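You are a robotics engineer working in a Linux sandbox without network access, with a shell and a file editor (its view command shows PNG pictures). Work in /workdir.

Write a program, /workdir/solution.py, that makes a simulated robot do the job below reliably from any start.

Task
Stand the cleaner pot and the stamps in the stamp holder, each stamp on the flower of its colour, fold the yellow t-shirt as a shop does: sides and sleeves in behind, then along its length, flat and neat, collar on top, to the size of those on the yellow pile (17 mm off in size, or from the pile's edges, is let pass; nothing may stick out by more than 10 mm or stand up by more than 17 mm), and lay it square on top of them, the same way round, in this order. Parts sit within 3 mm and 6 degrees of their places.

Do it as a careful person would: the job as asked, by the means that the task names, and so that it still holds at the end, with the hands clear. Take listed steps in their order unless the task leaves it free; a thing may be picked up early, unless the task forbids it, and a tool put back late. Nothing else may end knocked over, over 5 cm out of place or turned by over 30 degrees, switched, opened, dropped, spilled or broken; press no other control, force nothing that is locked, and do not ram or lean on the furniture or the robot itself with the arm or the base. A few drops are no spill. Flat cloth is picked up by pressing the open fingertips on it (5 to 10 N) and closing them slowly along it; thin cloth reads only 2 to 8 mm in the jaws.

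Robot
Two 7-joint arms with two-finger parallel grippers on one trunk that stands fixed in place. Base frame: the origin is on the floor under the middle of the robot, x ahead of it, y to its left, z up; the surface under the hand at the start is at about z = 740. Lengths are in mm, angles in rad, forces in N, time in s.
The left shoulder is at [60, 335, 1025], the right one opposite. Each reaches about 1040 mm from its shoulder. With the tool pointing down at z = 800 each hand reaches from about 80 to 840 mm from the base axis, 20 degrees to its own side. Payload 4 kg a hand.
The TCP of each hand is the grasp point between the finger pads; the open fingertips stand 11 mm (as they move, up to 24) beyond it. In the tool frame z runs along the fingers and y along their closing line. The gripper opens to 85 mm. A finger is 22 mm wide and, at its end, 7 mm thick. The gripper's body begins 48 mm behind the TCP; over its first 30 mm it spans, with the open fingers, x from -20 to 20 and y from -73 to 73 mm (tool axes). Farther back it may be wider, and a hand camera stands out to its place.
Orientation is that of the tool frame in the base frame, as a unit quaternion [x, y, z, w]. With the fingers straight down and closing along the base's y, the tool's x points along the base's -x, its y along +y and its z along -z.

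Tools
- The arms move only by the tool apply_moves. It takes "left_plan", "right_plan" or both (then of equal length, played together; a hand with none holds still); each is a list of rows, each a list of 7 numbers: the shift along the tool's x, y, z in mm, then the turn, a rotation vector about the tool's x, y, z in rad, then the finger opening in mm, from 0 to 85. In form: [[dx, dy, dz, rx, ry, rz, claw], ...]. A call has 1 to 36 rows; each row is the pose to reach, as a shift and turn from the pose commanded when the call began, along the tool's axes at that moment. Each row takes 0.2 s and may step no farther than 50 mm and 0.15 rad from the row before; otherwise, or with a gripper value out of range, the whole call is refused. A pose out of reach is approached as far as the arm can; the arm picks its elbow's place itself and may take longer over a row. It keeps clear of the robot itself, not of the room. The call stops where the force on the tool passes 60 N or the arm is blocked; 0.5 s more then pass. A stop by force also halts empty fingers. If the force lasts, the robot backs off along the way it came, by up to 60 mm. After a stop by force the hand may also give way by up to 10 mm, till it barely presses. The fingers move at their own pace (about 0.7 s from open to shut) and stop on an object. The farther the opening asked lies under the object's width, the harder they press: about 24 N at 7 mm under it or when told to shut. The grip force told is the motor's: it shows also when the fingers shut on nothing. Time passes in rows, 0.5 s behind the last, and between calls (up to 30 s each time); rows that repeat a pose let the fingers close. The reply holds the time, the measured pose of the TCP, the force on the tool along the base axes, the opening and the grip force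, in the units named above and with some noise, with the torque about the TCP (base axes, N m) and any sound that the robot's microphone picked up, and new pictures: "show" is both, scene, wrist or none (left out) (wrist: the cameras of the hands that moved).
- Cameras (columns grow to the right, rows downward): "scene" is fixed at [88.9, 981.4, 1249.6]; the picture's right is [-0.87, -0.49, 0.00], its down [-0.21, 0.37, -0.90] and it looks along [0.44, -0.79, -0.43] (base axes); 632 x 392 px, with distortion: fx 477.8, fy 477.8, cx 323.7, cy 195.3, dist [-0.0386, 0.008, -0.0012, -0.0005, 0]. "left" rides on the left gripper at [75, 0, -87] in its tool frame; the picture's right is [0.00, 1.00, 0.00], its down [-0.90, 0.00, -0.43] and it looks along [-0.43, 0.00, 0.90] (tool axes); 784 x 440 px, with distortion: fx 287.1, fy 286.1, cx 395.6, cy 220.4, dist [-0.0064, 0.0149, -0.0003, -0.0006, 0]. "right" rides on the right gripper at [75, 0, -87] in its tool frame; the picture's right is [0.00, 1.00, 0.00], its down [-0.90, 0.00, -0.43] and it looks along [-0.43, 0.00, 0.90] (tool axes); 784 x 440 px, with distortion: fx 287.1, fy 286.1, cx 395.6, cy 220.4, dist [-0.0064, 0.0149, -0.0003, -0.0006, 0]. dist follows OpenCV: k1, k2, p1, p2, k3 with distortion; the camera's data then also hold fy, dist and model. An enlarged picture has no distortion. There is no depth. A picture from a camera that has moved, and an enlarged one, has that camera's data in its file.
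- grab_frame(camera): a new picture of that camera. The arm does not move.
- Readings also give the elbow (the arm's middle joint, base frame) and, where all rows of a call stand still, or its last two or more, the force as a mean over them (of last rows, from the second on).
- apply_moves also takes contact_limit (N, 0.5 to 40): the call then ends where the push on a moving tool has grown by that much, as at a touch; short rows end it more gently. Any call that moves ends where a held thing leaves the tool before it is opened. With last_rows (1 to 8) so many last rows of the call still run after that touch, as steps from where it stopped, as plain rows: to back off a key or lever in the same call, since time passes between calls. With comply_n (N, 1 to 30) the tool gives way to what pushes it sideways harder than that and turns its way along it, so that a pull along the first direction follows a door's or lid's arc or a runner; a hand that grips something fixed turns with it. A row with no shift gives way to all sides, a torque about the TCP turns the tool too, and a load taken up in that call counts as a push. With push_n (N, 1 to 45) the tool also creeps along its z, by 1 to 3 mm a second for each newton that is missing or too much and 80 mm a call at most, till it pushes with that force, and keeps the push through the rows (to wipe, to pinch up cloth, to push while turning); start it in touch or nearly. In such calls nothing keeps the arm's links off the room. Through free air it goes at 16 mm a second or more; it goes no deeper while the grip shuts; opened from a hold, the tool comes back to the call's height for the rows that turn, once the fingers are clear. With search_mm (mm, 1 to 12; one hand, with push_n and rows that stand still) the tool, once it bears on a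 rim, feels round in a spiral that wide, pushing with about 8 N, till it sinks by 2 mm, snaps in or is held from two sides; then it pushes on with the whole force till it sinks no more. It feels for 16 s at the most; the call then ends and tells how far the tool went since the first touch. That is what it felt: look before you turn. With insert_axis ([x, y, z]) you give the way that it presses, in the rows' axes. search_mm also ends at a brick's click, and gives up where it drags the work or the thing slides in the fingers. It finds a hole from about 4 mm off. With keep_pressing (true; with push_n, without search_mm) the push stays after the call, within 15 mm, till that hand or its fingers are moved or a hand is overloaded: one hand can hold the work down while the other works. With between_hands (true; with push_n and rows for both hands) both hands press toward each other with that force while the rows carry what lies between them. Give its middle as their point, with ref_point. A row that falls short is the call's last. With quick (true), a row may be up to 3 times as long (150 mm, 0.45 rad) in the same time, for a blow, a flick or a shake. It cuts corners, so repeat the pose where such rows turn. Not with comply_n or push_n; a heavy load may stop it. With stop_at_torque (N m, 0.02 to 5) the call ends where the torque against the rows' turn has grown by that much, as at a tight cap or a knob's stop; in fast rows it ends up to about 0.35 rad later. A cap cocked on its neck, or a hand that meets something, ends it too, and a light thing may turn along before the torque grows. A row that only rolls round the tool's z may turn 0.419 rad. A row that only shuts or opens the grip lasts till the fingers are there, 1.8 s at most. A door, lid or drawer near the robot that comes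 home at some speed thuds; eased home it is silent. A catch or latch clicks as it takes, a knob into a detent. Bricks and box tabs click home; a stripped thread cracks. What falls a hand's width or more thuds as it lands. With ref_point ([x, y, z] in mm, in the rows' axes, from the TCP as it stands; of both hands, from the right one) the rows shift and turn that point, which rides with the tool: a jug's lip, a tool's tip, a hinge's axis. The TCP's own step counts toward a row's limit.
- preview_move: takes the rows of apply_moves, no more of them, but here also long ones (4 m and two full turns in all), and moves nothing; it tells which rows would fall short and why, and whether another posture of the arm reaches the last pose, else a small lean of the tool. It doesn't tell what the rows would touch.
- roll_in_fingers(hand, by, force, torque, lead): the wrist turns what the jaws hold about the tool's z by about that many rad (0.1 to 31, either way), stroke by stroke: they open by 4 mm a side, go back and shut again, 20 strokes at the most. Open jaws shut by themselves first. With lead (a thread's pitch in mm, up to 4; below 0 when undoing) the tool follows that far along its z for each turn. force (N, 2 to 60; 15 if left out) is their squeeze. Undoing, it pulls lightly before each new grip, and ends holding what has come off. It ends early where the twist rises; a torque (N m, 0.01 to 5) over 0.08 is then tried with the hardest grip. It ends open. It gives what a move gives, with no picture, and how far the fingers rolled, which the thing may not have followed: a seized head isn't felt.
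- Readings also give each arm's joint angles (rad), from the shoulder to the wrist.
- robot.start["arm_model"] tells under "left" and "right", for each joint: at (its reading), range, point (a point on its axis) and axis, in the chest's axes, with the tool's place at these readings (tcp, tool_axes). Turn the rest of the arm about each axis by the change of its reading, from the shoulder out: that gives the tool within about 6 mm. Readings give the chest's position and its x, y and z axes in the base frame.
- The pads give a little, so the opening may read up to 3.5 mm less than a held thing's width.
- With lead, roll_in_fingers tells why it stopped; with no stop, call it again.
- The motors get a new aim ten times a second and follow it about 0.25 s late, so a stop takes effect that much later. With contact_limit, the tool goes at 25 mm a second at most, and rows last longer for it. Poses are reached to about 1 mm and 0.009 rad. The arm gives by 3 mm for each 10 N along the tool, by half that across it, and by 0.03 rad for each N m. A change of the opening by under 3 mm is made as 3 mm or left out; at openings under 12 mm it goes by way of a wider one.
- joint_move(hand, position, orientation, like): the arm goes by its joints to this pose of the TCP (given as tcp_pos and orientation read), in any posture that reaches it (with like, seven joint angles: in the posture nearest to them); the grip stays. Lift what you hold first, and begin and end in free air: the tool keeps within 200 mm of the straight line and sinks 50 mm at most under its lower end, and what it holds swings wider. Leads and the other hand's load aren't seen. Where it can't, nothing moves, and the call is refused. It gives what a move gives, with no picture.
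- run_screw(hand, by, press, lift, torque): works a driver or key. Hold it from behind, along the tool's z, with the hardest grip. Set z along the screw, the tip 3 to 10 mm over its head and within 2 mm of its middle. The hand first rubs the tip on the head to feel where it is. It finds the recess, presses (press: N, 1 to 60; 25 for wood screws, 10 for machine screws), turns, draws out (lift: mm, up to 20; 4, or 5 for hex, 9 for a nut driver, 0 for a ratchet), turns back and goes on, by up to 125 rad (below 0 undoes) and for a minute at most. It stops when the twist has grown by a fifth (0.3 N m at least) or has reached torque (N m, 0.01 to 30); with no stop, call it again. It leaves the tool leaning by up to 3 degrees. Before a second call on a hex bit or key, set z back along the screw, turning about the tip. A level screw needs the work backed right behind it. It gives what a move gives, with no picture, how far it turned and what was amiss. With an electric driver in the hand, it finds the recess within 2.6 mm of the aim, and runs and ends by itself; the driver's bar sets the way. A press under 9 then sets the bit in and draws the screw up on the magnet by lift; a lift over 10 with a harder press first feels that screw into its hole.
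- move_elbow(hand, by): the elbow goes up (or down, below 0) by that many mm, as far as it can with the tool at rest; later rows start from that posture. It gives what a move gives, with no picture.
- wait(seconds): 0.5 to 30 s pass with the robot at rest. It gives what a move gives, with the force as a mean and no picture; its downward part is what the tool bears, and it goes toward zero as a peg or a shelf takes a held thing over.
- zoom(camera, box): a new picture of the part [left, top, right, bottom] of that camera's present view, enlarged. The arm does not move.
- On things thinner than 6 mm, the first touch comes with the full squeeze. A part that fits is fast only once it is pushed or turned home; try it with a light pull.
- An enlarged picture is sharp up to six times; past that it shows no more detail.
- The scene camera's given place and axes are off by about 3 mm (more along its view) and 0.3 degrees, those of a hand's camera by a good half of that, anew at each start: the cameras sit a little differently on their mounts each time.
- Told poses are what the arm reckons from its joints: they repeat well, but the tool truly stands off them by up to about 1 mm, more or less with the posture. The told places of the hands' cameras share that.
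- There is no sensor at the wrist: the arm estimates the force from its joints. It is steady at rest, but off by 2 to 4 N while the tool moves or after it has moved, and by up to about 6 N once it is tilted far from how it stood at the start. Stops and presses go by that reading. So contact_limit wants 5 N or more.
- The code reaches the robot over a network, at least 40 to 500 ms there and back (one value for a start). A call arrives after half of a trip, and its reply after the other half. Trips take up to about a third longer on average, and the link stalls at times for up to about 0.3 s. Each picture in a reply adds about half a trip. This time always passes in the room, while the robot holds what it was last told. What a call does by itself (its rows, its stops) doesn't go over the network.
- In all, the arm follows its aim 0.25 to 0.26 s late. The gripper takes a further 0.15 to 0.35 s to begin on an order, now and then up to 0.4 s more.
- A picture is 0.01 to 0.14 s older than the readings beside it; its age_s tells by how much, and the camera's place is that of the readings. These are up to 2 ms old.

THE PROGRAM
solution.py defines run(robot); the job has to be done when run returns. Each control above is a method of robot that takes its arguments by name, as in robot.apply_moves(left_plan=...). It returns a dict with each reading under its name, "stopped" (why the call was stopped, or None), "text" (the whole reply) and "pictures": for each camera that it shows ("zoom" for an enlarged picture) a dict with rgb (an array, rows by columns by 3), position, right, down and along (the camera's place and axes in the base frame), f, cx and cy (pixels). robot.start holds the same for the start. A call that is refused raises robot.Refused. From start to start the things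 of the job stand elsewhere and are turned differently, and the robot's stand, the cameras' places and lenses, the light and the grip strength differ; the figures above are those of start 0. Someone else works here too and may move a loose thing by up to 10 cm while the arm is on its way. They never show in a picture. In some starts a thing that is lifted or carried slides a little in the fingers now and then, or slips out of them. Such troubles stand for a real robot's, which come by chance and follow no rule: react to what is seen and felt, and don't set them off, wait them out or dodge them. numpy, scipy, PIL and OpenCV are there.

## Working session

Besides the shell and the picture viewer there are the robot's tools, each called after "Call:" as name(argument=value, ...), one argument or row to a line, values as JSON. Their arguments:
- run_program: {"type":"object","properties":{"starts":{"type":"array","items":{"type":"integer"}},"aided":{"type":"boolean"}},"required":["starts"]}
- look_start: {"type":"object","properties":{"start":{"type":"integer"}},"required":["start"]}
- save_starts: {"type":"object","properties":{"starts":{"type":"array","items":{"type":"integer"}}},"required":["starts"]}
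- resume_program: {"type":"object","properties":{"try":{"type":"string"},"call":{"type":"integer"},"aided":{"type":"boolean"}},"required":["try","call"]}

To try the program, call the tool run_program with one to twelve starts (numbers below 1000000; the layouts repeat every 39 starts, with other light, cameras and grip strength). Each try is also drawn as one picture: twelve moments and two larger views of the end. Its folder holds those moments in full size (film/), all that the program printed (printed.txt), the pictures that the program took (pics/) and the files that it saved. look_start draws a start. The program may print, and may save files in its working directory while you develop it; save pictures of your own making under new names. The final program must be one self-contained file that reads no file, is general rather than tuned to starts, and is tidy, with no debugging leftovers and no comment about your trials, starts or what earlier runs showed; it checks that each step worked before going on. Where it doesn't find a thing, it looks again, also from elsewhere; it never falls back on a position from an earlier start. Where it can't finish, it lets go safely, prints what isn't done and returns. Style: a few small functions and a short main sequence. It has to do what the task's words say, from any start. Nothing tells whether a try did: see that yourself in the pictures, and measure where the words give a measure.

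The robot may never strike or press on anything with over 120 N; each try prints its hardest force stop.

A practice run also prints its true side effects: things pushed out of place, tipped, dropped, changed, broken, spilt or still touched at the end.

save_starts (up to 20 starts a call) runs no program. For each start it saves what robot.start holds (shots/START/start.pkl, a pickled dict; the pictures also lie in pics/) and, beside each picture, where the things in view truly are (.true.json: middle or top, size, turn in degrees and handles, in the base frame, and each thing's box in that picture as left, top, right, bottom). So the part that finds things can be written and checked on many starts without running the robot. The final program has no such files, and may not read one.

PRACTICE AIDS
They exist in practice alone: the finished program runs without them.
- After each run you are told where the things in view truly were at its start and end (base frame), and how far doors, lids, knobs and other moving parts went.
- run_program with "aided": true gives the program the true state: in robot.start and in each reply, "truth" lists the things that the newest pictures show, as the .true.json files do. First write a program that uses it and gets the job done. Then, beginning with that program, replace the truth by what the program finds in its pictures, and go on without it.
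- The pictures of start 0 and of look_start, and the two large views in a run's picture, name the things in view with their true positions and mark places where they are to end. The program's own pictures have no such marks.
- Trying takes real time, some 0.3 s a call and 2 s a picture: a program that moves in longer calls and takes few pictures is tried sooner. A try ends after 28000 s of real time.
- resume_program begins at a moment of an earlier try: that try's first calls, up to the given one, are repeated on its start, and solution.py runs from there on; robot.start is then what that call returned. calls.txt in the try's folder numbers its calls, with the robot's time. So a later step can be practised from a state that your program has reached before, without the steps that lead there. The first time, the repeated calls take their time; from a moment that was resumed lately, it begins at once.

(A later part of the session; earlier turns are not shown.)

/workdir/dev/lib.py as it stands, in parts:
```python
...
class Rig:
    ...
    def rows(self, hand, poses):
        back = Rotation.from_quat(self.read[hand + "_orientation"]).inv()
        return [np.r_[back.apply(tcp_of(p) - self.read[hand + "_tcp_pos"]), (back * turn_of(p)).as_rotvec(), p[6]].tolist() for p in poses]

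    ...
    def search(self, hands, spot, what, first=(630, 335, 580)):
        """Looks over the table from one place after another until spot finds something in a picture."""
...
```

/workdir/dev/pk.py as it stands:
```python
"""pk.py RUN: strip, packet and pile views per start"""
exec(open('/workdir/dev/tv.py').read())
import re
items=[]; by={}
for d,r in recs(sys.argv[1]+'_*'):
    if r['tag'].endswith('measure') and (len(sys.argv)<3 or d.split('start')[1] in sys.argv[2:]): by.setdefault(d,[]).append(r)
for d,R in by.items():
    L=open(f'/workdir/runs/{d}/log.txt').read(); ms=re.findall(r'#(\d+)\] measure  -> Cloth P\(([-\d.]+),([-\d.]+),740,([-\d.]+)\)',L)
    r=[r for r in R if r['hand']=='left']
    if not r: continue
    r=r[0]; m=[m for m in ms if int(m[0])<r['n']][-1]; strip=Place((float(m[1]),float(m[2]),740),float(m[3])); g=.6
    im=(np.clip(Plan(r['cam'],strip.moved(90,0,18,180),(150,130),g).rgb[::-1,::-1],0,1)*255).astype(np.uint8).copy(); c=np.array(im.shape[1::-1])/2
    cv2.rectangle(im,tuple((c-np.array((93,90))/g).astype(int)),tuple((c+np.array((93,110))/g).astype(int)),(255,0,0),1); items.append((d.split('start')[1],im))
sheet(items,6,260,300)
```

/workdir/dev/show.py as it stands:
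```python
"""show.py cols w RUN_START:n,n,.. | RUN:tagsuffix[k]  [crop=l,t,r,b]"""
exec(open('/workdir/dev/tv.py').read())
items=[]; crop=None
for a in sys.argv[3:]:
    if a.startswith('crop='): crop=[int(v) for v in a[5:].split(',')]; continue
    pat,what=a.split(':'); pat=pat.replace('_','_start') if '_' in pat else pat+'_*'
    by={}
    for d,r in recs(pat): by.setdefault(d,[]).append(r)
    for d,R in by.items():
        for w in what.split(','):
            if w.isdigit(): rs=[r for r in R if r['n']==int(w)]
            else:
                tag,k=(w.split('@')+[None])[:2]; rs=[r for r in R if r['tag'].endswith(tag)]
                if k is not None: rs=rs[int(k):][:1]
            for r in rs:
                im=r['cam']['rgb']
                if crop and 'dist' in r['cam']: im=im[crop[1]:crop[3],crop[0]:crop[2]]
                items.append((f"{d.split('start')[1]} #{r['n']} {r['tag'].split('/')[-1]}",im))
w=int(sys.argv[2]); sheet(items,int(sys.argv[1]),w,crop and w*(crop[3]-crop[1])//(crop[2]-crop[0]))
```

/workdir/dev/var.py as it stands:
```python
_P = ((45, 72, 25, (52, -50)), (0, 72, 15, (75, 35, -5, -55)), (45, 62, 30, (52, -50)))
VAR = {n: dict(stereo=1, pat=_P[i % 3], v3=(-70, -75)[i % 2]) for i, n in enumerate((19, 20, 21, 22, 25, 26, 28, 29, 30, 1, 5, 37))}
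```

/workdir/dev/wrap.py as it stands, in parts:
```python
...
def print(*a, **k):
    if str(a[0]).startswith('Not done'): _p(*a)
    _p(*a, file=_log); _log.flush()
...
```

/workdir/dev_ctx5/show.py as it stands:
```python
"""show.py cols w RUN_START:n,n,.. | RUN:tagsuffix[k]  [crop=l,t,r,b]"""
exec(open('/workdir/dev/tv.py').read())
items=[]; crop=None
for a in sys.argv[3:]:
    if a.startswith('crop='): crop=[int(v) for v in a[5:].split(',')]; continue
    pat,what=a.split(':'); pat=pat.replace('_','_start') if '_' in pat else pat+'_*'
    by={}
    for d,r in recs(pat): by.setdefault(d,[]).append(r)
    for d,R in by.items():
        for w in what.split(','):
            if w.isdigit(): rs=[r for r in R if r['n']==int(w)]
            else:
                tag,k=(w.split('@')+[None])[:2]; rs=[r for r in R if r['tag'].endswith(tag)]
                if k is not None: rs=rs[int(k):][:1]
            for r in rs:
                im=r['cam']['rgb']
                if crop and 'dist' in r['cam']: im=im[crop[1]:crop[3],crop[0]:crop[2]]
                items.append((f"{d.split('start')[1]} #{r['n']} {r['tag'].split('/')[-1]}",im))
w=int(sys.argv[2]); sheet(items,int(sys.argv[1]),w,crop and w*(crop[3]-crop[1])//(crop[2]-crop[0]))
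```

```bash
cd /workdir && for s in 278 310 313 293; do grep -E 'holds|follow|measure|hang' runs/023_start$s/log.txt | tail -n 7 | sed 's/^\[[^]]*\]//; s/elb\[[^]]*\]//g; s/  */ /g; s/\[ /[/g; s/\.[0-9]*//g' | cut -c1-170; echo; done; python3 dev/pk.py 023; cp viz/s.png viz/t.png;  python3 dev/show.py 4 390 023_278:snap@0,snap@1 023_310:snap@0,snap@1 023_313:snap@0,snap@1 023_295:snap@0,snap@1
```

```text
 !! #183 apply_moves lay_on_pile/stack/stack stopped in row 21 (right hand): the held thing left the tool; the commanded pose is now the measured one [] [239, 140, 1354] 
 holds -> True l aim[10 17 276 64 ] got[8 -0 4] w6 r aim[-12 30 276 64 ] got[-12 10 8] w8 
 follow -> True l[419 142 970 9 41 275] w5 r[544 155 983 -18 38 276] w7
 holds -> True l aim[10 17 276 64 ] got[20 -137 226] w5 r aim[-12 30 276 64 ] got[4 -140 239] w7 
 follow -> True l[278 -221 974 17 -12 186] w5 r[294 -342 985 15 16 185] w7
hang [-68 -68 -70 82 -241 78 -216 -104] hem [-84 25 -89 -35 ] neck [-68 -0 ] 1021
 follow -> True l[442 -201 798 17 -12 185] w5 r[466 -325 796 15 17 186] w7

 holds -> True l aim[11 11 270 64 ] got[4 -139 223 ] w6 r aim[-9 32 270 64 ] got[-3 -139 227] w8 
 follow -> True l[438 -232 976 39 -14 179 ] w5 r[438 -365 984 40 13 178] w7
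hang [-56 -68 -89 79 -230 73 -191 -115] hem [-95 27 -93 -55] neck [-62 10] 1019
 follow -> True l[605 -233 797 11 -14 179] w5 r[612 -369 797 23 14 179] w7
 !! #212 apply_moves lay_on_pile/pat/pat stopped in row 4 (right hand): the held thing left the tool; the commanded pose is now the measured one [] [160, 407, 1426] [325,
 !! #222 apply_moves lay_on_pile/pat/pat stopped in row 4 (right hand): the held thing left the tool; the commanded pose is now the measured one [] [160, 407, 1426] [316,
 !! #229 apply_moves lay_on_pile/pat stopped in row 4 (right hand): the held thing left the tool; the commanded pose is now the measured one [] [160, 407, 1426] [264, -42

 follow -> True l[459 -202 970 32 -26 161 ] w6 r[422 -322 980 37 0 160] w6
hang [-81 84 -205 79 -202 -105 -79 -82] hem [-91 26 -95 -57] neck [-63 -2] 1019
 follow -> True l[617 -251 797 9 -18 161] w6 r[583 -377 797 21 6 160] w7
 !! #245 apply_moves lay_on_pile/pat/pat stopped in row 4 (right hand): the held thing left the tool; the commanded pose is now the measured one [] [155, 413, 1425] [343,
 !! #252 apply_moves lay_on_pile/pat/pat stopped in row 4 (right hand): the held thing left the tool; the commanded pose is now the measured one [] [155, 413, 1425] [313,
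 !! #259 apply_moves lay_on_pile/pat/pat stopped in row 4 (right hand): the held thing left the tool; the commanded pose is now the measured one [] [155, 413, 1425] [300,
 !! #266 apply_moves lay_on_pile/pat stopped in row 4 (right hand): the held thing left the tool; the commanded pose is now the measured one [] [155, 413, 1425] [249, -43

 measure -> Cloth P(526,10,740,90) area 41940 u 0 v 15:-97 57:-97 99:-96 140:-97 182:-96 ends -74:3 0:-1 74:2 [775]
 holds -> True l aim[12 3 270 64 ] got[8 -0 1] w7 r aim[-12 22 270 64 ] got[-3 4 5] w8 
 follow -> True l[461 24 979 12 40 269] w6 r[593 28 983 -14 39 270] w6
 holds -> True l aim[12 3 270 64 ] got[8 -153 235] w6 r aim[-12 22 270 64 ] got[-0 -152 239] w6 
 follow -> True l[483 -327 988 40 -11 184] w6 r[493 -458 992 39 16 183] w6
hang [-74 -72 -102 85 -216 73 -182 -109] hem [-103 35 -102 -50] neck [-69 5] 1031
 follow -> True l[661 -315 798 21 -22 183] w6 r[676 -447 796 22 15 183] w6
```

View /workdir/viz/t.png

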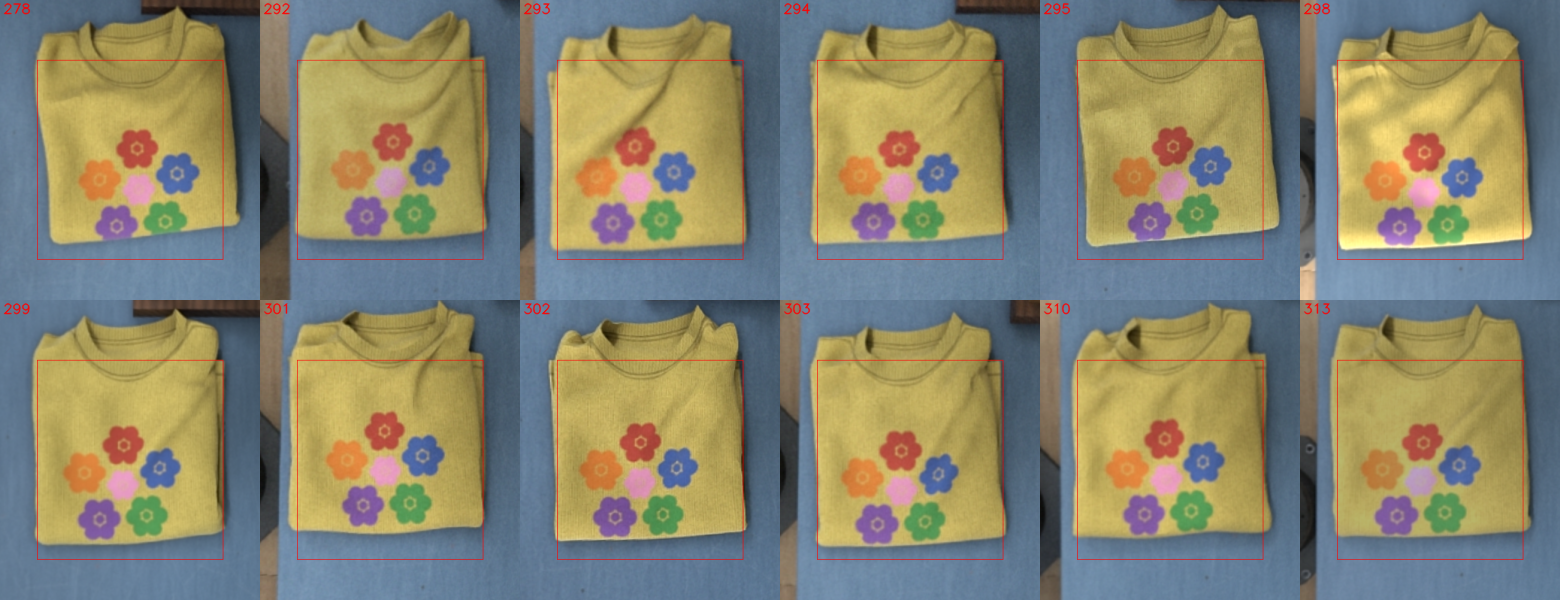

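View /workdir/viz/s.png

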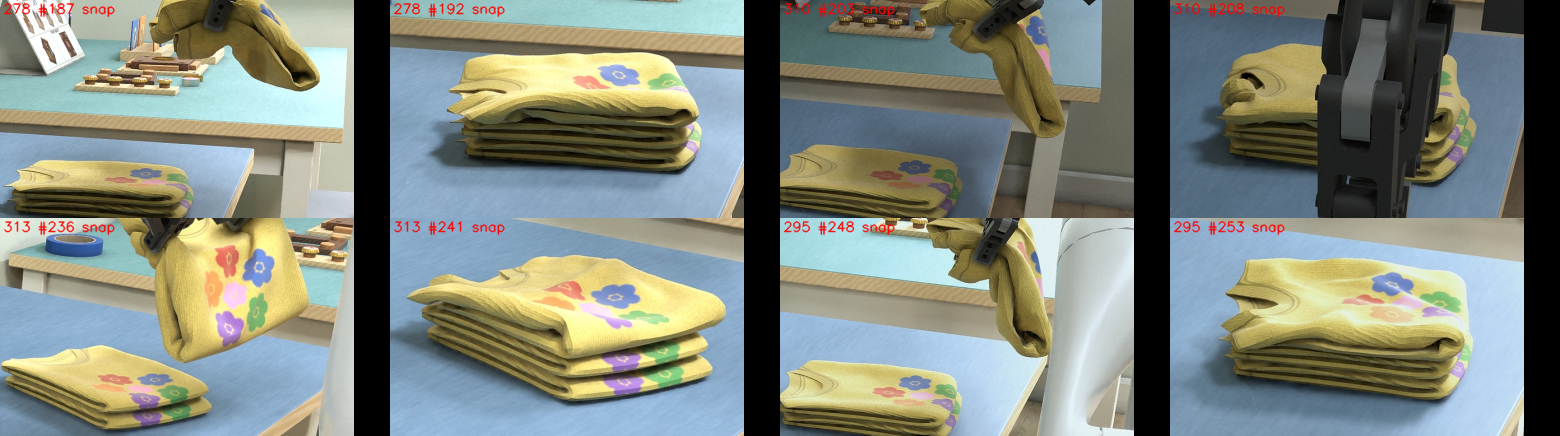

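```bash
cd /workdir && cat > dev/reg.py <<'E'
import re,glob,sys,numpy as np
np.set_printoptions(precision=1,suppress=True,linewidth=200)
f=lambda s:np.array(s.split(),float); rows=[]
for d in sorted(sum((glob.glob(f'/workdir/runs/{p}_*') for p in sys.argv[1:]),[])):
    L=open(d+'/log.txt').read(); m=re.search(r'holds  -> True l aim\[([^\]]*64\. *)\] got\[([^\]]*)\].*? r aim\[([^\]]*)\] got\[([^\]]*)\]',L); c=re.search(r'first \[([^\]]*)\].*neck \[([^\]]*)\]',L)
    if not m or not c: continue
    la,lg,ra,rg=map(f,m.groups()); a=np.radians(la[2]-180); fr=np.array([np.cos(a),np.sin(a)]); C=f(c[1]).reshape(4,2); k=lambda su,sv:C[np.argmax(C@(su,sv))]
    rows.append([int(d.split('start')[1]),la[:2]@fr,ra[:2]@fr,lg[:2]@fr,rg[:2]@fr,k(-1,1)[0],k(-1,-1)[0],k(1,1)[0],k(1,-1)[0],(k(-1,1)[1]+k(-1,-1)[1])/2,(k(1,1)[1]+k(1,-1)[1])/2,*f(c[2]),k(-1,1)[1]-k(-1,-1)[1],k(1,1)[1]-k(1,-1)[1]])
R=np.array(rows); print('start leanL leanR slideL slideR rearL rearR frontL frontR rearv frontv neck wr wf'); print(R.round().astype(int))
for name,y in (('rear skew',R[:,6]-R[:,5]),('front skew',R[:,8]-R[:,7]),('v front-rear',R[:,10]-R[:,9])):
    for X in (np.c_[R[:,2]-R[:,1]],np.c_[R[:,2]],np.c_[R[:,4]-R[:,3]],np.c_[R[:,2]-R[:,1],R[:,4]-R[:,3]]):
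        X=np.c_[X,np.ones(len(R))]; b=np.linalg.lstsq(X,y,rcond=None)[0]; print(name,b.round(2).tolist(),(X@b-y).std().round(1),end=' | ')
    print()
print(R.mean(0))
E
python3 dev/reg.py 022 023
```

```text
start leanL leanR slideL slideR rearL rearR frontL frontR rearv frontv neck wr wf
[[ 276    3    5   -2    3 -109 -104  101  110   -5   -1  112   -2  188  171]
 [ 277    2    7   -2    4 -100  -98  103  115    1    8  114    0  198  177]
 [ 279    3    6   -1    4 -114 -109   96  105    5   11  106    8  179  176]
 [ 281   13   23   -1    5 -102  -90  104  113   -4   14  109    6  190  160]
 [ 282   14   28   -1    7  -98  -85  113  108   -6   -2  104  -10  189  163]
 [ 283    6   12   -1    5  -96 -106  101  102    3    4  110   -3  188  171]
 [ 284    3    6   -1    3  -98 -106  106   99   -1   -3  112   -4  188  186]
 [ 287    6   12   -2    4 -109 -104  100  105   -3    1  108   -8  190  167]
 [ 289    4    6   -3    2 -100 -104  110  109  -10   -6  116  -12  190  171]
 [ 290    3    5   -1    4 -101  -99  108  108   -4   -4  117   -7  195  163]
 [ 291    7   30    0    6 -107  -77  102  127  -11   19   90    7  184  141]
 [ 278   16   32   -2   12 -108  -80   84  111   -9   26  106   17  188  175]
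 [ 292    2   19   -1    6 -104  -98   91  112    0   11  104    0  186  168]
 [ 293    3   23   -1    4 -106  -96   99  120  -13   12  117    3  189  172]
 [ 294    3    5   -2    2 -113 -108   93   93   -1    7  102   -2  189  178]
 [ 295    4   12   -2    3 -112 -100   85  108  -11   15  101    9  188  176]
 [ 298    7   16    0    7 -107  -98  103  108  -11   -3  108  -12  190  167]
 [ 299    0    0   -2    0 -111 -105   94   98   -6    0  106   -1  196  193]
 [ 301    2   21   -1    4 -106 -101   90  110   -5   12  107    5  187  187]
 [ 302    6   11   -2    4 -111 -104   97  104   -6   -6  110   -4  191  173]
 [ 303    0   19   -2    5 -110  -99   95  108  -11    9  109    2  187  180]
 [ 310   11   33    0   10 -111  -84   93  122  -17   22   97   10  195  144]
 [ 313   15   22   -2    6 -109 -103   95  104   -7    8  103    6  188  184]]
rear skew [0.91, -0.66] 7.1 | rear skew [0.76, -3.65] 6.4 | rear skew [2.87, -9.72] 7.4 | rear skew [0.62, 1.82, -9.16] 6.3 | 
front skew [1.03, 0.39] 7.0 | front skew [0.67, -0.01] 8.0 | front skew [2.24, -3.65] 9.0 | front skew [0.92, 0.69, -2.82] 6.9 | 
v front-rear [1.23, 0.64] 7.5 | v front-rear [0.93, -1.85] 7.5 | v front-rear [3.14, -7.03] 9.3 | v front-rear [1.0, 1.45, -6.13] 7.0 | 
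[ 291.2    5.8   15.3   -1.4    4.8 -106.2  -98.2   98.4  108.6   -5.7    6.7  107.3    0.3  189.3  171.4]
```

```bash
cd /workdir && wc -l dev/lib.py dev/vis.py dev/task1.py dev/task2.py dev/wrap.py dev/var.py && cat dev/build.sh && cat dev/task2.py
```

```text
  261 dev/lib.py
  309 dev/vis.py
  244 dev/task1.py
  321 dev/task2.py
  121 dev/wrap.py
    2 dev/var.py
 1258 total
#!/bin/sh
cd /workdir/dev
if [ "$1" = final ]; then cat lib.py vis.py task1.py task2.py > ../solution.py; else cat lib.py vis.py task1.py task2.py wrap.py var.py $1 > ../solution.py; fi
python3 -m pyflakes ../solution.py 2>/dev/null; python3 -m py_compile ../solution.py


FIRST_FOLD, WIDTH, LENGTH = 99, 186, 220
P = dict(v3=-70, pat=(45, 72, 25, (52, -50)))


def find_pile(rig):
    for distance in (360, 420, 300):
        rough = rig.search(["right"], spot_pile, "yellow pile", (540, 400, 540))
        pile = fit_pile(rig.view("right", rough(), distance), rough)
        if pile:
            return pile
    raise Undone("the yellow pile cannot be made out")


def find_shirt(rig):
    """The place of the spread t-shirt: the middle of its hem, heading for the collar."""
    for hand in ("right", "left", "right"):
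        rough = rig.search([hand], fit_shirt, "t-shirt", (600, 20, 600))
        shirt = fit_shirt(rig.view(hand, rough(-15), 600), rough)
        if shirt:
            return shirt.moved(SHIRT[0, 0])
    raise Undone("the t-shirt does not lie spread out")


def measure(rig, hand, place, length, across, pile, height=6):
    """Looks down on the cloth that runs ahead from a place."""
    middle = place.moved(length / 2, np.mean(across), height)
    cam = rig.view(hand, middle(), 1.35 * np.ptp(across) + 30)
    return Cloth(cloth_points(Plan(cam, middle, (length / 2 + 50, np.ptp(across) / 2 + 30), 1), pile), place)


def follow(rig, path):
    return rig.go({h: [poses[h] for poses in path] for h in path[0]})


def pinch(rig, grips, inward=None, least=1.5, force=7, over=8):
    """Presses the open fingertips on the cloth and closes them; at an edge, the inner finger stays where it is. Lets go if it holds too little."""
    rig.travel(**{h: rig.arms[h].eased(backed(p, 80)) for h, p in grips.items()})
    if rig.go({h: [backed(p, over + by) for by in (30, 10, 0)] for h, p in grips.items()}):
        plans = {}
        for h, p in grips.items():
            sweep = np.sign(rig.in_tool(h, inward[h])[1]) * np.linalg.norm(inward[h]) if inward else 0
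            closing = [(p[6] - w, w if w >= 12 else 0) for w in np.r_[np.arange(p[6] - 4, 0, -4), 0, 0, 0]]
            plans[h + "_plan"] = [[0, sweep * shut / 2, 0, 0, 0, 0, float(w)] for shut, w in [(0, p[6])] * (4 + over // 5) + closing]
        rig.claw.update(dict.fromkeys(grips, 0))
        if not rig.play(push_n=force, **plans):
            rig.go({h: [rig.at(h)] * 2 for h in grips})
        if holds(rig, grips, least):
            return True
    let_go(rig, grips, 26)
    return False


def holds(rig, hands, least):
    return all(least <= rig.width(h) < 14 for h in hands)


def let_go(rig, hands, opening=18, wipe=None):
    """Opens the fingers and draws them off the cloth, sideways first by the wipe, which strokes a pinched edge flat."""
    at = {h: raised(rig.at(h), claw=opening) for h in hands}
    off = {h: rig.arms[h].eased(moved(p, wipe[h] if wipe else 0)) for h, p in at.items()}
    rig.go({h: [at[h], backed((at[h] + p) / 2, 1), backed(p, 6), backed(p, 25), rig.arms[h].eased(raised(backed(p, 25), 50))] for h, p in off.items()})


def swing(rig, ends, rises, n=14):
    """Takes the hands over an arc to their end poses."""
    starts = {h: rig.at(h) for h in ends}

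    def on_arc(h, t):
        a, b = starts[h], ends[h]
        return np.r_[a[:3] + (b - a)[:3] * (1 - np.cos(np.pi * t)) / 2 + rises[h] * np.sin(np.pi * t) * Z, (a + (b - a) * ease(1.3 * t))[3:6], 0]
    return follow(rig, [{h: rig.arms[h].eased(on_arc(h, t)) for h in ends} for t in steps(n)])


def between(a, b, t):
    return Place(a() + (b() - a()) * t, a.angle + (b.angle - a.angle) * t)


def bar(rig, middle, lean=0, claw=0, way=None):
    """Poses for the hands at the two ends of the t-shirt's length, closing across it."""
    along, tilt = heading(middle.angle), lean * heading(middle.angle + 90)
    right = rig.arms["right"].eased(pose(middle(182), middle.angle + 180, claw, tilt), way)
    ahead = right[3:5] @ along[:2]
    aside = np.clip(ahead, max(ahead - 25, 0), max(ahead - 25, 28)) * along
    return dict(left=rig.arms["left"].eased(pose(middle(-182), middle.angle + 180, claw, tilt + aside), way), right=right)


def lay_face_down(rig, line, body, strip):
    """Lifts the t-shirt, held along its first fold, till it hangs, and lays it out face down with that side and sleeve on its back."""
    a, b = line.moved(0, 60 * body, 385), strip.moved(214, 275, 385)
    path = [bar(rig, between(a, b, s).moved(0, 60 * body * (ease(t) - 1), 381 * (ease(0.1 + 0.9 * t) - 1)), 35 * s)
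            for t, s in zip(steps(26) * 26 / 12, ease(steps(26) * 1.25 - 0.25))]
    down = [(275, 385)] * 3 + [(277, 367), (275, 353), (267, 340), (249, 325), (224, 305)] + [(224 - 295 * t, 305 - 289 * t) for t in steps(12)] + [(-91, 12)]
    follow(rig, path + [bar(rig, strip.moved(214, v, z), 35) for v, z in down])
    let_go(rig, HANDS)


def turn_over(rig, strip):
    for _ in range(3):
        line = find_shirt(rig).moved(216, FIRST_FOLD)
        if pinch(rig, bar(rig, line, claw=30, way=heading(line.angle))):
            return lay_face_down(rig, line, -1, strip)
    raise Undone("the t-shirt cannot be picked up")


def lay_again(rig, cloth, strip):
    """Takes the t-shirt up by its first fold, so that it hangs out smooth, and lays it out anew."""
    rear = cloth.corner(-1, -1)[0]
    a, b = (strip(u, cloth.span(1, u)[0] + 12) for u in (rear + 30, rear + 385))
    line = Place((a + b) / 2 + 4 * heading(strip.angle), bearing(b - a))
    if pinch(rig, bar(rig, line, claw=40, way=heading(line.angle)), dict.fromkeys(HANDS, heading(line.angle + 90)), over=14):
        lay_face_down(rig, line.moved(0, 16), 1, strip)


def lies_flat(cloth):
    """Whether the t-shirt lies with one side folded and the other spread out."""
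    near, hem, cuff = cloth.corner(-1, -1), cloth.corner(-1, 1), cloth.corner(0.27, 0.96)
    widths = [np.ptp(cloth.span(1, near[0] + u)) for u in (25, 110, 200)]
    return np.abs(np.r_[hem - near - (0, 255), cuff - near - (330, 340)]).max() < 25 and np.ptp(widths) < 14


def is_strip(cloth):
    """Whether the cloth is a straight strip as wide as the shirts on the pile."""
    edges = np.array([cloth.span(1, u) for u in np.linspace(15, cloth.span(0)[1] - 45, 12)])
    return np.abs(edges - (-WIDTH / 2, WIDTH / 2)).max() < 9


def fold_side(rig, cloth):
    """Folds the far side and its sleeve over, by the corners of the hem and the cuff."""
    strip, back = cloth.place, -heading(cloth.place.angle + 90)
    corners = cloth.corner(-1, 1) + (16, -3), cloth.corner(0.27, 0.96) - (2, 9)
    grips, ends, rises = {}, {}, {}
    for h, (u, v), yaw, claw, bend, z in zip(HANDS, corners, (strip.angle + 180, strip.angle + 344), (36, 36), (24, 34), (12, 18)):
        near = cloth.span(1, u)[0]
        grips[h] = rig.arms[h].eased(pose(strip(u, v), yaw, claw), heading(yaw + 180))
        ends[h] = pose(strip(u, 2 * (near + WIDTH) + bend - v + claw / 2 - 18, z), yaw, 0, -40 * back)
        rises[h] = 0.8 * (v - near - WIDTH)
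    if not pinch(rig, grips, dict.fromkeys(HANDS, back)):
        return False
    swing(rig, ends, rises)
    let_go(rig, HANDS, wipe=dict(left=12 * back, right=24 * back))
    return True


def fold_sides(rig, strip, pile):
    turn_over(rig, strip)
    for _ in range(4):
        cloth = measure(rig, "right", strip, 450, (-110, 260), pile)
        if lies_flat(cloth):
            if not fold_side(rig, cloth):
                continue
            cloth = measure(rig, "right", strip, 450, (-125, 125), pile)
            if is_strip(cloth.squared()):
                return cloth.squared()
        lay_again(rig, cloth, strip)
    raise Undone("the t-shirt's sides are not folded neatly")


def fold_length(rig, cloth, attempt):
    """Folds the collar end over onto the hem, by the edges of the shoulders; each attempt takes a deeper bite."""
    strip, collar, claw = cloth.place, cloth.span(0)[1], 40 + 4 * attempt
    grips, ends, inward = {}, {}, {}
    for h, v, splay in (("right", 75, 0), ("left", P["v3"], 25)):
        inward[h], across = -heading(strip.angle - splay), heading(strip.angle - splay + 90)
        tip = strip(cloth.span(0, v - 7 * (h == "left"), 4)[1], v, 3) + (8 + 4 * attempt) * inward[h]
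        lean = max(0, grips["right"][3]) + 9 if grips else 0
        grips[h] = rig.arms[h].eased(pose(tip, strip.angle + 270 - splay, claw, (4 + 2 * attempt) * inward[h] + lean * across), across)
        u, v = strip.local(tip + claw / 2 * inward[h])
        lean = max(0, ends["right"][3]) + 16 if ends else 0
        ends[h] = rig.arms[h].eased(pose(strip(2 * (collar - LENGTH) - 37 - u, v + (1 if h == "right" else -4), 22), strip.angle + 270 + splay, 0, (lean, 5)))
    if not pinch(rig, grips, inward, 2, 10, 15):
        return False
    swing(rig, ends, dict.fromkeys(HANDS, 80), 18)
    let_go(rig, HANDS, 24, dict.fromkeys(HANDS, -20 * heading(strip.angle)))
    return True


def corner_grip(arm, cloth, hem):
    """A pose for pinching all layers at a side of the collar end; the fingers point inward as far as the arm allows."""
    packet, side = cloth.place, arm.side
    front, inward = heading(packet.angle), -side * heading(packet.angle + 90)
    u = min(cloth.corner(1, side)[0], hem) - 20
    tip = packet(u, cloth.span(1, u)[int(side > 0)] - side * 26, 4)
    return arm.easiest(pose(tip, packet.angle + 180, 64, roll * inward + lean * front) for limit, roll in ((24, 12), (45, 9), (55, 6)) for lean in TILTS[:2 * limit])


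class Hold:
    """The folded t-shirt pinched at both sides of its collar end. Places are those of the middle of its folded edge."""

    def __init__(self, rig, packet):
        self.rig, self.arms = rig, rig.arms
        self.grips = {h: packet.local(rig.at(h)[:3]) + (0, 3 * arm.side) for h, arm in self.arms.items()}
        self.leans = {h: rig.at(h)[3:5] @ heading(packet.angle)[:2] for h in HANDS}
        self.hang = np.mean([u for u, _ in self.grips.values()])

    def poses(self, place, u, z, slope=0.0):
        """The hands lean with the slope of the cloth, as far as that keeps the left wrist off the right shoulder."""
        front, left = heading(place.angle), heading(place.angle + 90)
        tips = {h: place(u + (at - self.hang) * np.cos(slope), v, z + (at - self.hang) * np.sin(slope)) for h, (at, v) in self.grips.items()}
        for more in np.arange(28, -13, -2) * np.sin(slope):
            poses = {h: arm.eased(pose(tips[h], place.angle + 180, 0, (max(12, self.leans[h] * np.cos(slope)) + more) * front - 14 * arm.side * left))
                     for h, arm in self.arms.items()}
            if self.arms["left"].wrist(poses["left"])[0] > 175:
                break
        return poses

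    def carry(self, source, goal):
        a, b = source.moved(15, 0, self.hang + 80), goal.moved(-10, 0, self.hang + 45)
        rise = [self.poses(source, 15 + (self.hang - 10) * np.cos(t), 10 + (self.hang + 70) * np.sin(t), t) for t in steps(9) * np.pi / 2]
        return (follow(self.rig, rise) and holds(self.rig, HANDS, 5)
                and follow(self.rig, [self.poses(between(a, b, t), 0, 0, np.pi / 2) for t in ease(steps(20))]))

    def lay(self, place):
        """Lays the hanging t-shirt down from its folded edge on and draws it straight."""
        descent = [self.poses(place, (self.hang - 35) * t - 10, self.hang + 45 - (self.hang + 15) * t, np.pi / 2 * (1 - t)) for t in np.r_[0, 0, steps(12)]]
        follow(self.rig, descent + [self.poses(place, self.hang - 45 * (1 - t), 30 - 8 * t) for t in steps(6)])

    def release(self, place, hands):
        down = self.poses(place, self.hang, 14)
        self.rig.go({h: raised(down[h], 11 * np.sin(np.radians(abs(down[h][3:5] @ heading(place.angle)[:2])))) for h in hands}, step=8)
        let_go(self.rig, hands, 30, {h: 14 * self.arms[h].side * heading(place.angle + 90) for h in hands})


def stack(rig, cloth, hem, pile):
    """Lifts the folded t-shirt by the sides of its collar end and draws it onto the pile; the right hand goes on alone where the left cannot follow."""
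    if not pinch(rig, {h: corner_grip(arm, cloth, cloth.place.local(hem)[0]) for h, arm in rig.arms.items()}, None, 5, 12, 30):
        return False
    hold = Hold(rig, cloth.place)
    goals = [pile.moved(-LENGTH / 2 - 4 - 0.67 * short, 7 + 0.74 * short) for short in range(0, 100, 5)]
    goal = next((g for g in goals if np.hypot(*hold.poses(g, hold.hang, 22)["left"][3:5]) < 55), goals[-1])
    arrived = hold.carry(cloth.place, goal)
    end = goal if arrived else cloth.place
    hold.lay(end)
    if arrived and goal is not goals[0]:
        let_go(rig, ["left"], 26, dict(left=12 * heading(goal.angle + 90)))
        rig.go({"right": hold.poses(goals[0], hold.hang, 24)["right"]}, step=8)
        hold.release(goals[0], ["right"])
    else:
        hold.release(end, HANDS)
    return arrived


def pat(rig, pile):
    """Presses the side folds of the t-shirt on the pile flat."""
    claw, side, force, stations = P["pat"]
    for v in (side, -side):
        for u in stations:
            p = rig.arms["right"].eased(pose(pile(u, v, 25), pile.angle + 90, claw))
            rig.travel(right=raised(p, 45))
            rig.go({"right": p})
            rig.play(right_plan=[[0, 0, 0, 0, 0, 0, claw]] * 10, push_n=force)


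def lies_square(rig, pile):
    """Whether the top t-shirt shows its print the same way round as the pile and has its edges at the pile's."""
    cam, top = rig.view("right", pile(), 380, pile.angle + 180), pile.moved(z=22)
    cloth = Cloth(cloth_points(Plan(cam, top, (170, 150), 1)), top)
    score, flower = fit_print(Plan(cam, top.moved(-60), (80, 80), 1), range(-12, 13, 2))
    edges = np.r_[cloth.span(0), cloth.span(1)] - np.outer(PILE, (-0.5, 0.5)).ravel()
    return score > 0.5 and np.abs(np.r_[edges, top.local(flower()) + (60, 0)]).max() < 17


def measure_folded(rig, strip, pile):
    return measure(rig, "left", strip.moved(200, turn=180), LENGTH, (-125, 125), pile, 12).squared()


def fold_in_half(rig, cloth, pile):
    for attempt in range(4):
        if fold_length(rig, cloth, attempt) and (packet := measure_folded(rig, cloth.place, pile)).span(0)[1] < LENGTH + 40:
            return packet, cloth.place
        cloth = measure(rig, "right", cloth.place, 450, (-125, 125), pile).squared()
    raise Undone("the t-shirt cannot be folded along its length")


def fold_shirt(rig, holder, pile):
    """Gives the folded t-shirt and the place of its hem."""
    edge = rig.search(["right"], spot_edge, "table's edge", (540, 400, 540))
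    strip = Place((max(480, edge + 122), min(holder(0, -92)[1] - 52, max(pile()[1] + 585, 190)), TABLE), -90)
    return fold_in_half(rig, fold_sides(rig, strip, pile), pile)


def lay_on_pile(rig, packet, hem, pile):
    for _ in range(4):
        pile = fit_pile(rig.view("right", pile(), 360), pile) or find_pile(rig)
        if stack(rig, packet, hem(), pile):
            pat(rig, pile)
            if not lies_square(rig, pile):
                raise Undone("the t-shirt does not lie square on the pile")
            return
        packet = measure_folded(rig, hem, pile)
    raise Undone("the t-shirt cannot be lifted onto the pile")


def clear_hands(rig):
    """Sets down by touch whatever the hands still hold and takes them out of the way."""
    for hand in HANDS:
        if rig.claw[hand] == 0 and rig.width(hand) > 1.5:
            rig.go({hand: raised(rig.at(hand), TABLE - rig.at(hand)[2])}, step=4, contact_limit=8)
            let_go(rig, [hand], min(rig.width(hand) + 25, 85))
    with suppress(Undone):
        rig.travel()


def run(robot):
    rig, left = Rig(robot), ["fill the stamp holder", "fold the t-shirt", "lay it on the pile"]
    try:
        for hand, arm in rig.arms.items():
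            rig.jump(hand, arm.parked)
        holder = Holder(rig)
        fill_holder(rig, holder)
        left.pop(0)
        pile = find_pile(rig)
        packet, hem = fold_shirt(rig, holder.place, pile)
        left.pop(0)
        lay_on_pile(rig, packet, hem, pile)
        left = [f"stand the {thing.label} in its pocket" for thing in holder.lacks()]
        print("Not done: " + ", ".join(left) if left else "Done.")
    except (Undone, robot.Refused) as reason:
        print(f"Not done: {', '.join(left)} ({reason})")
    clear_hands(rig)
```

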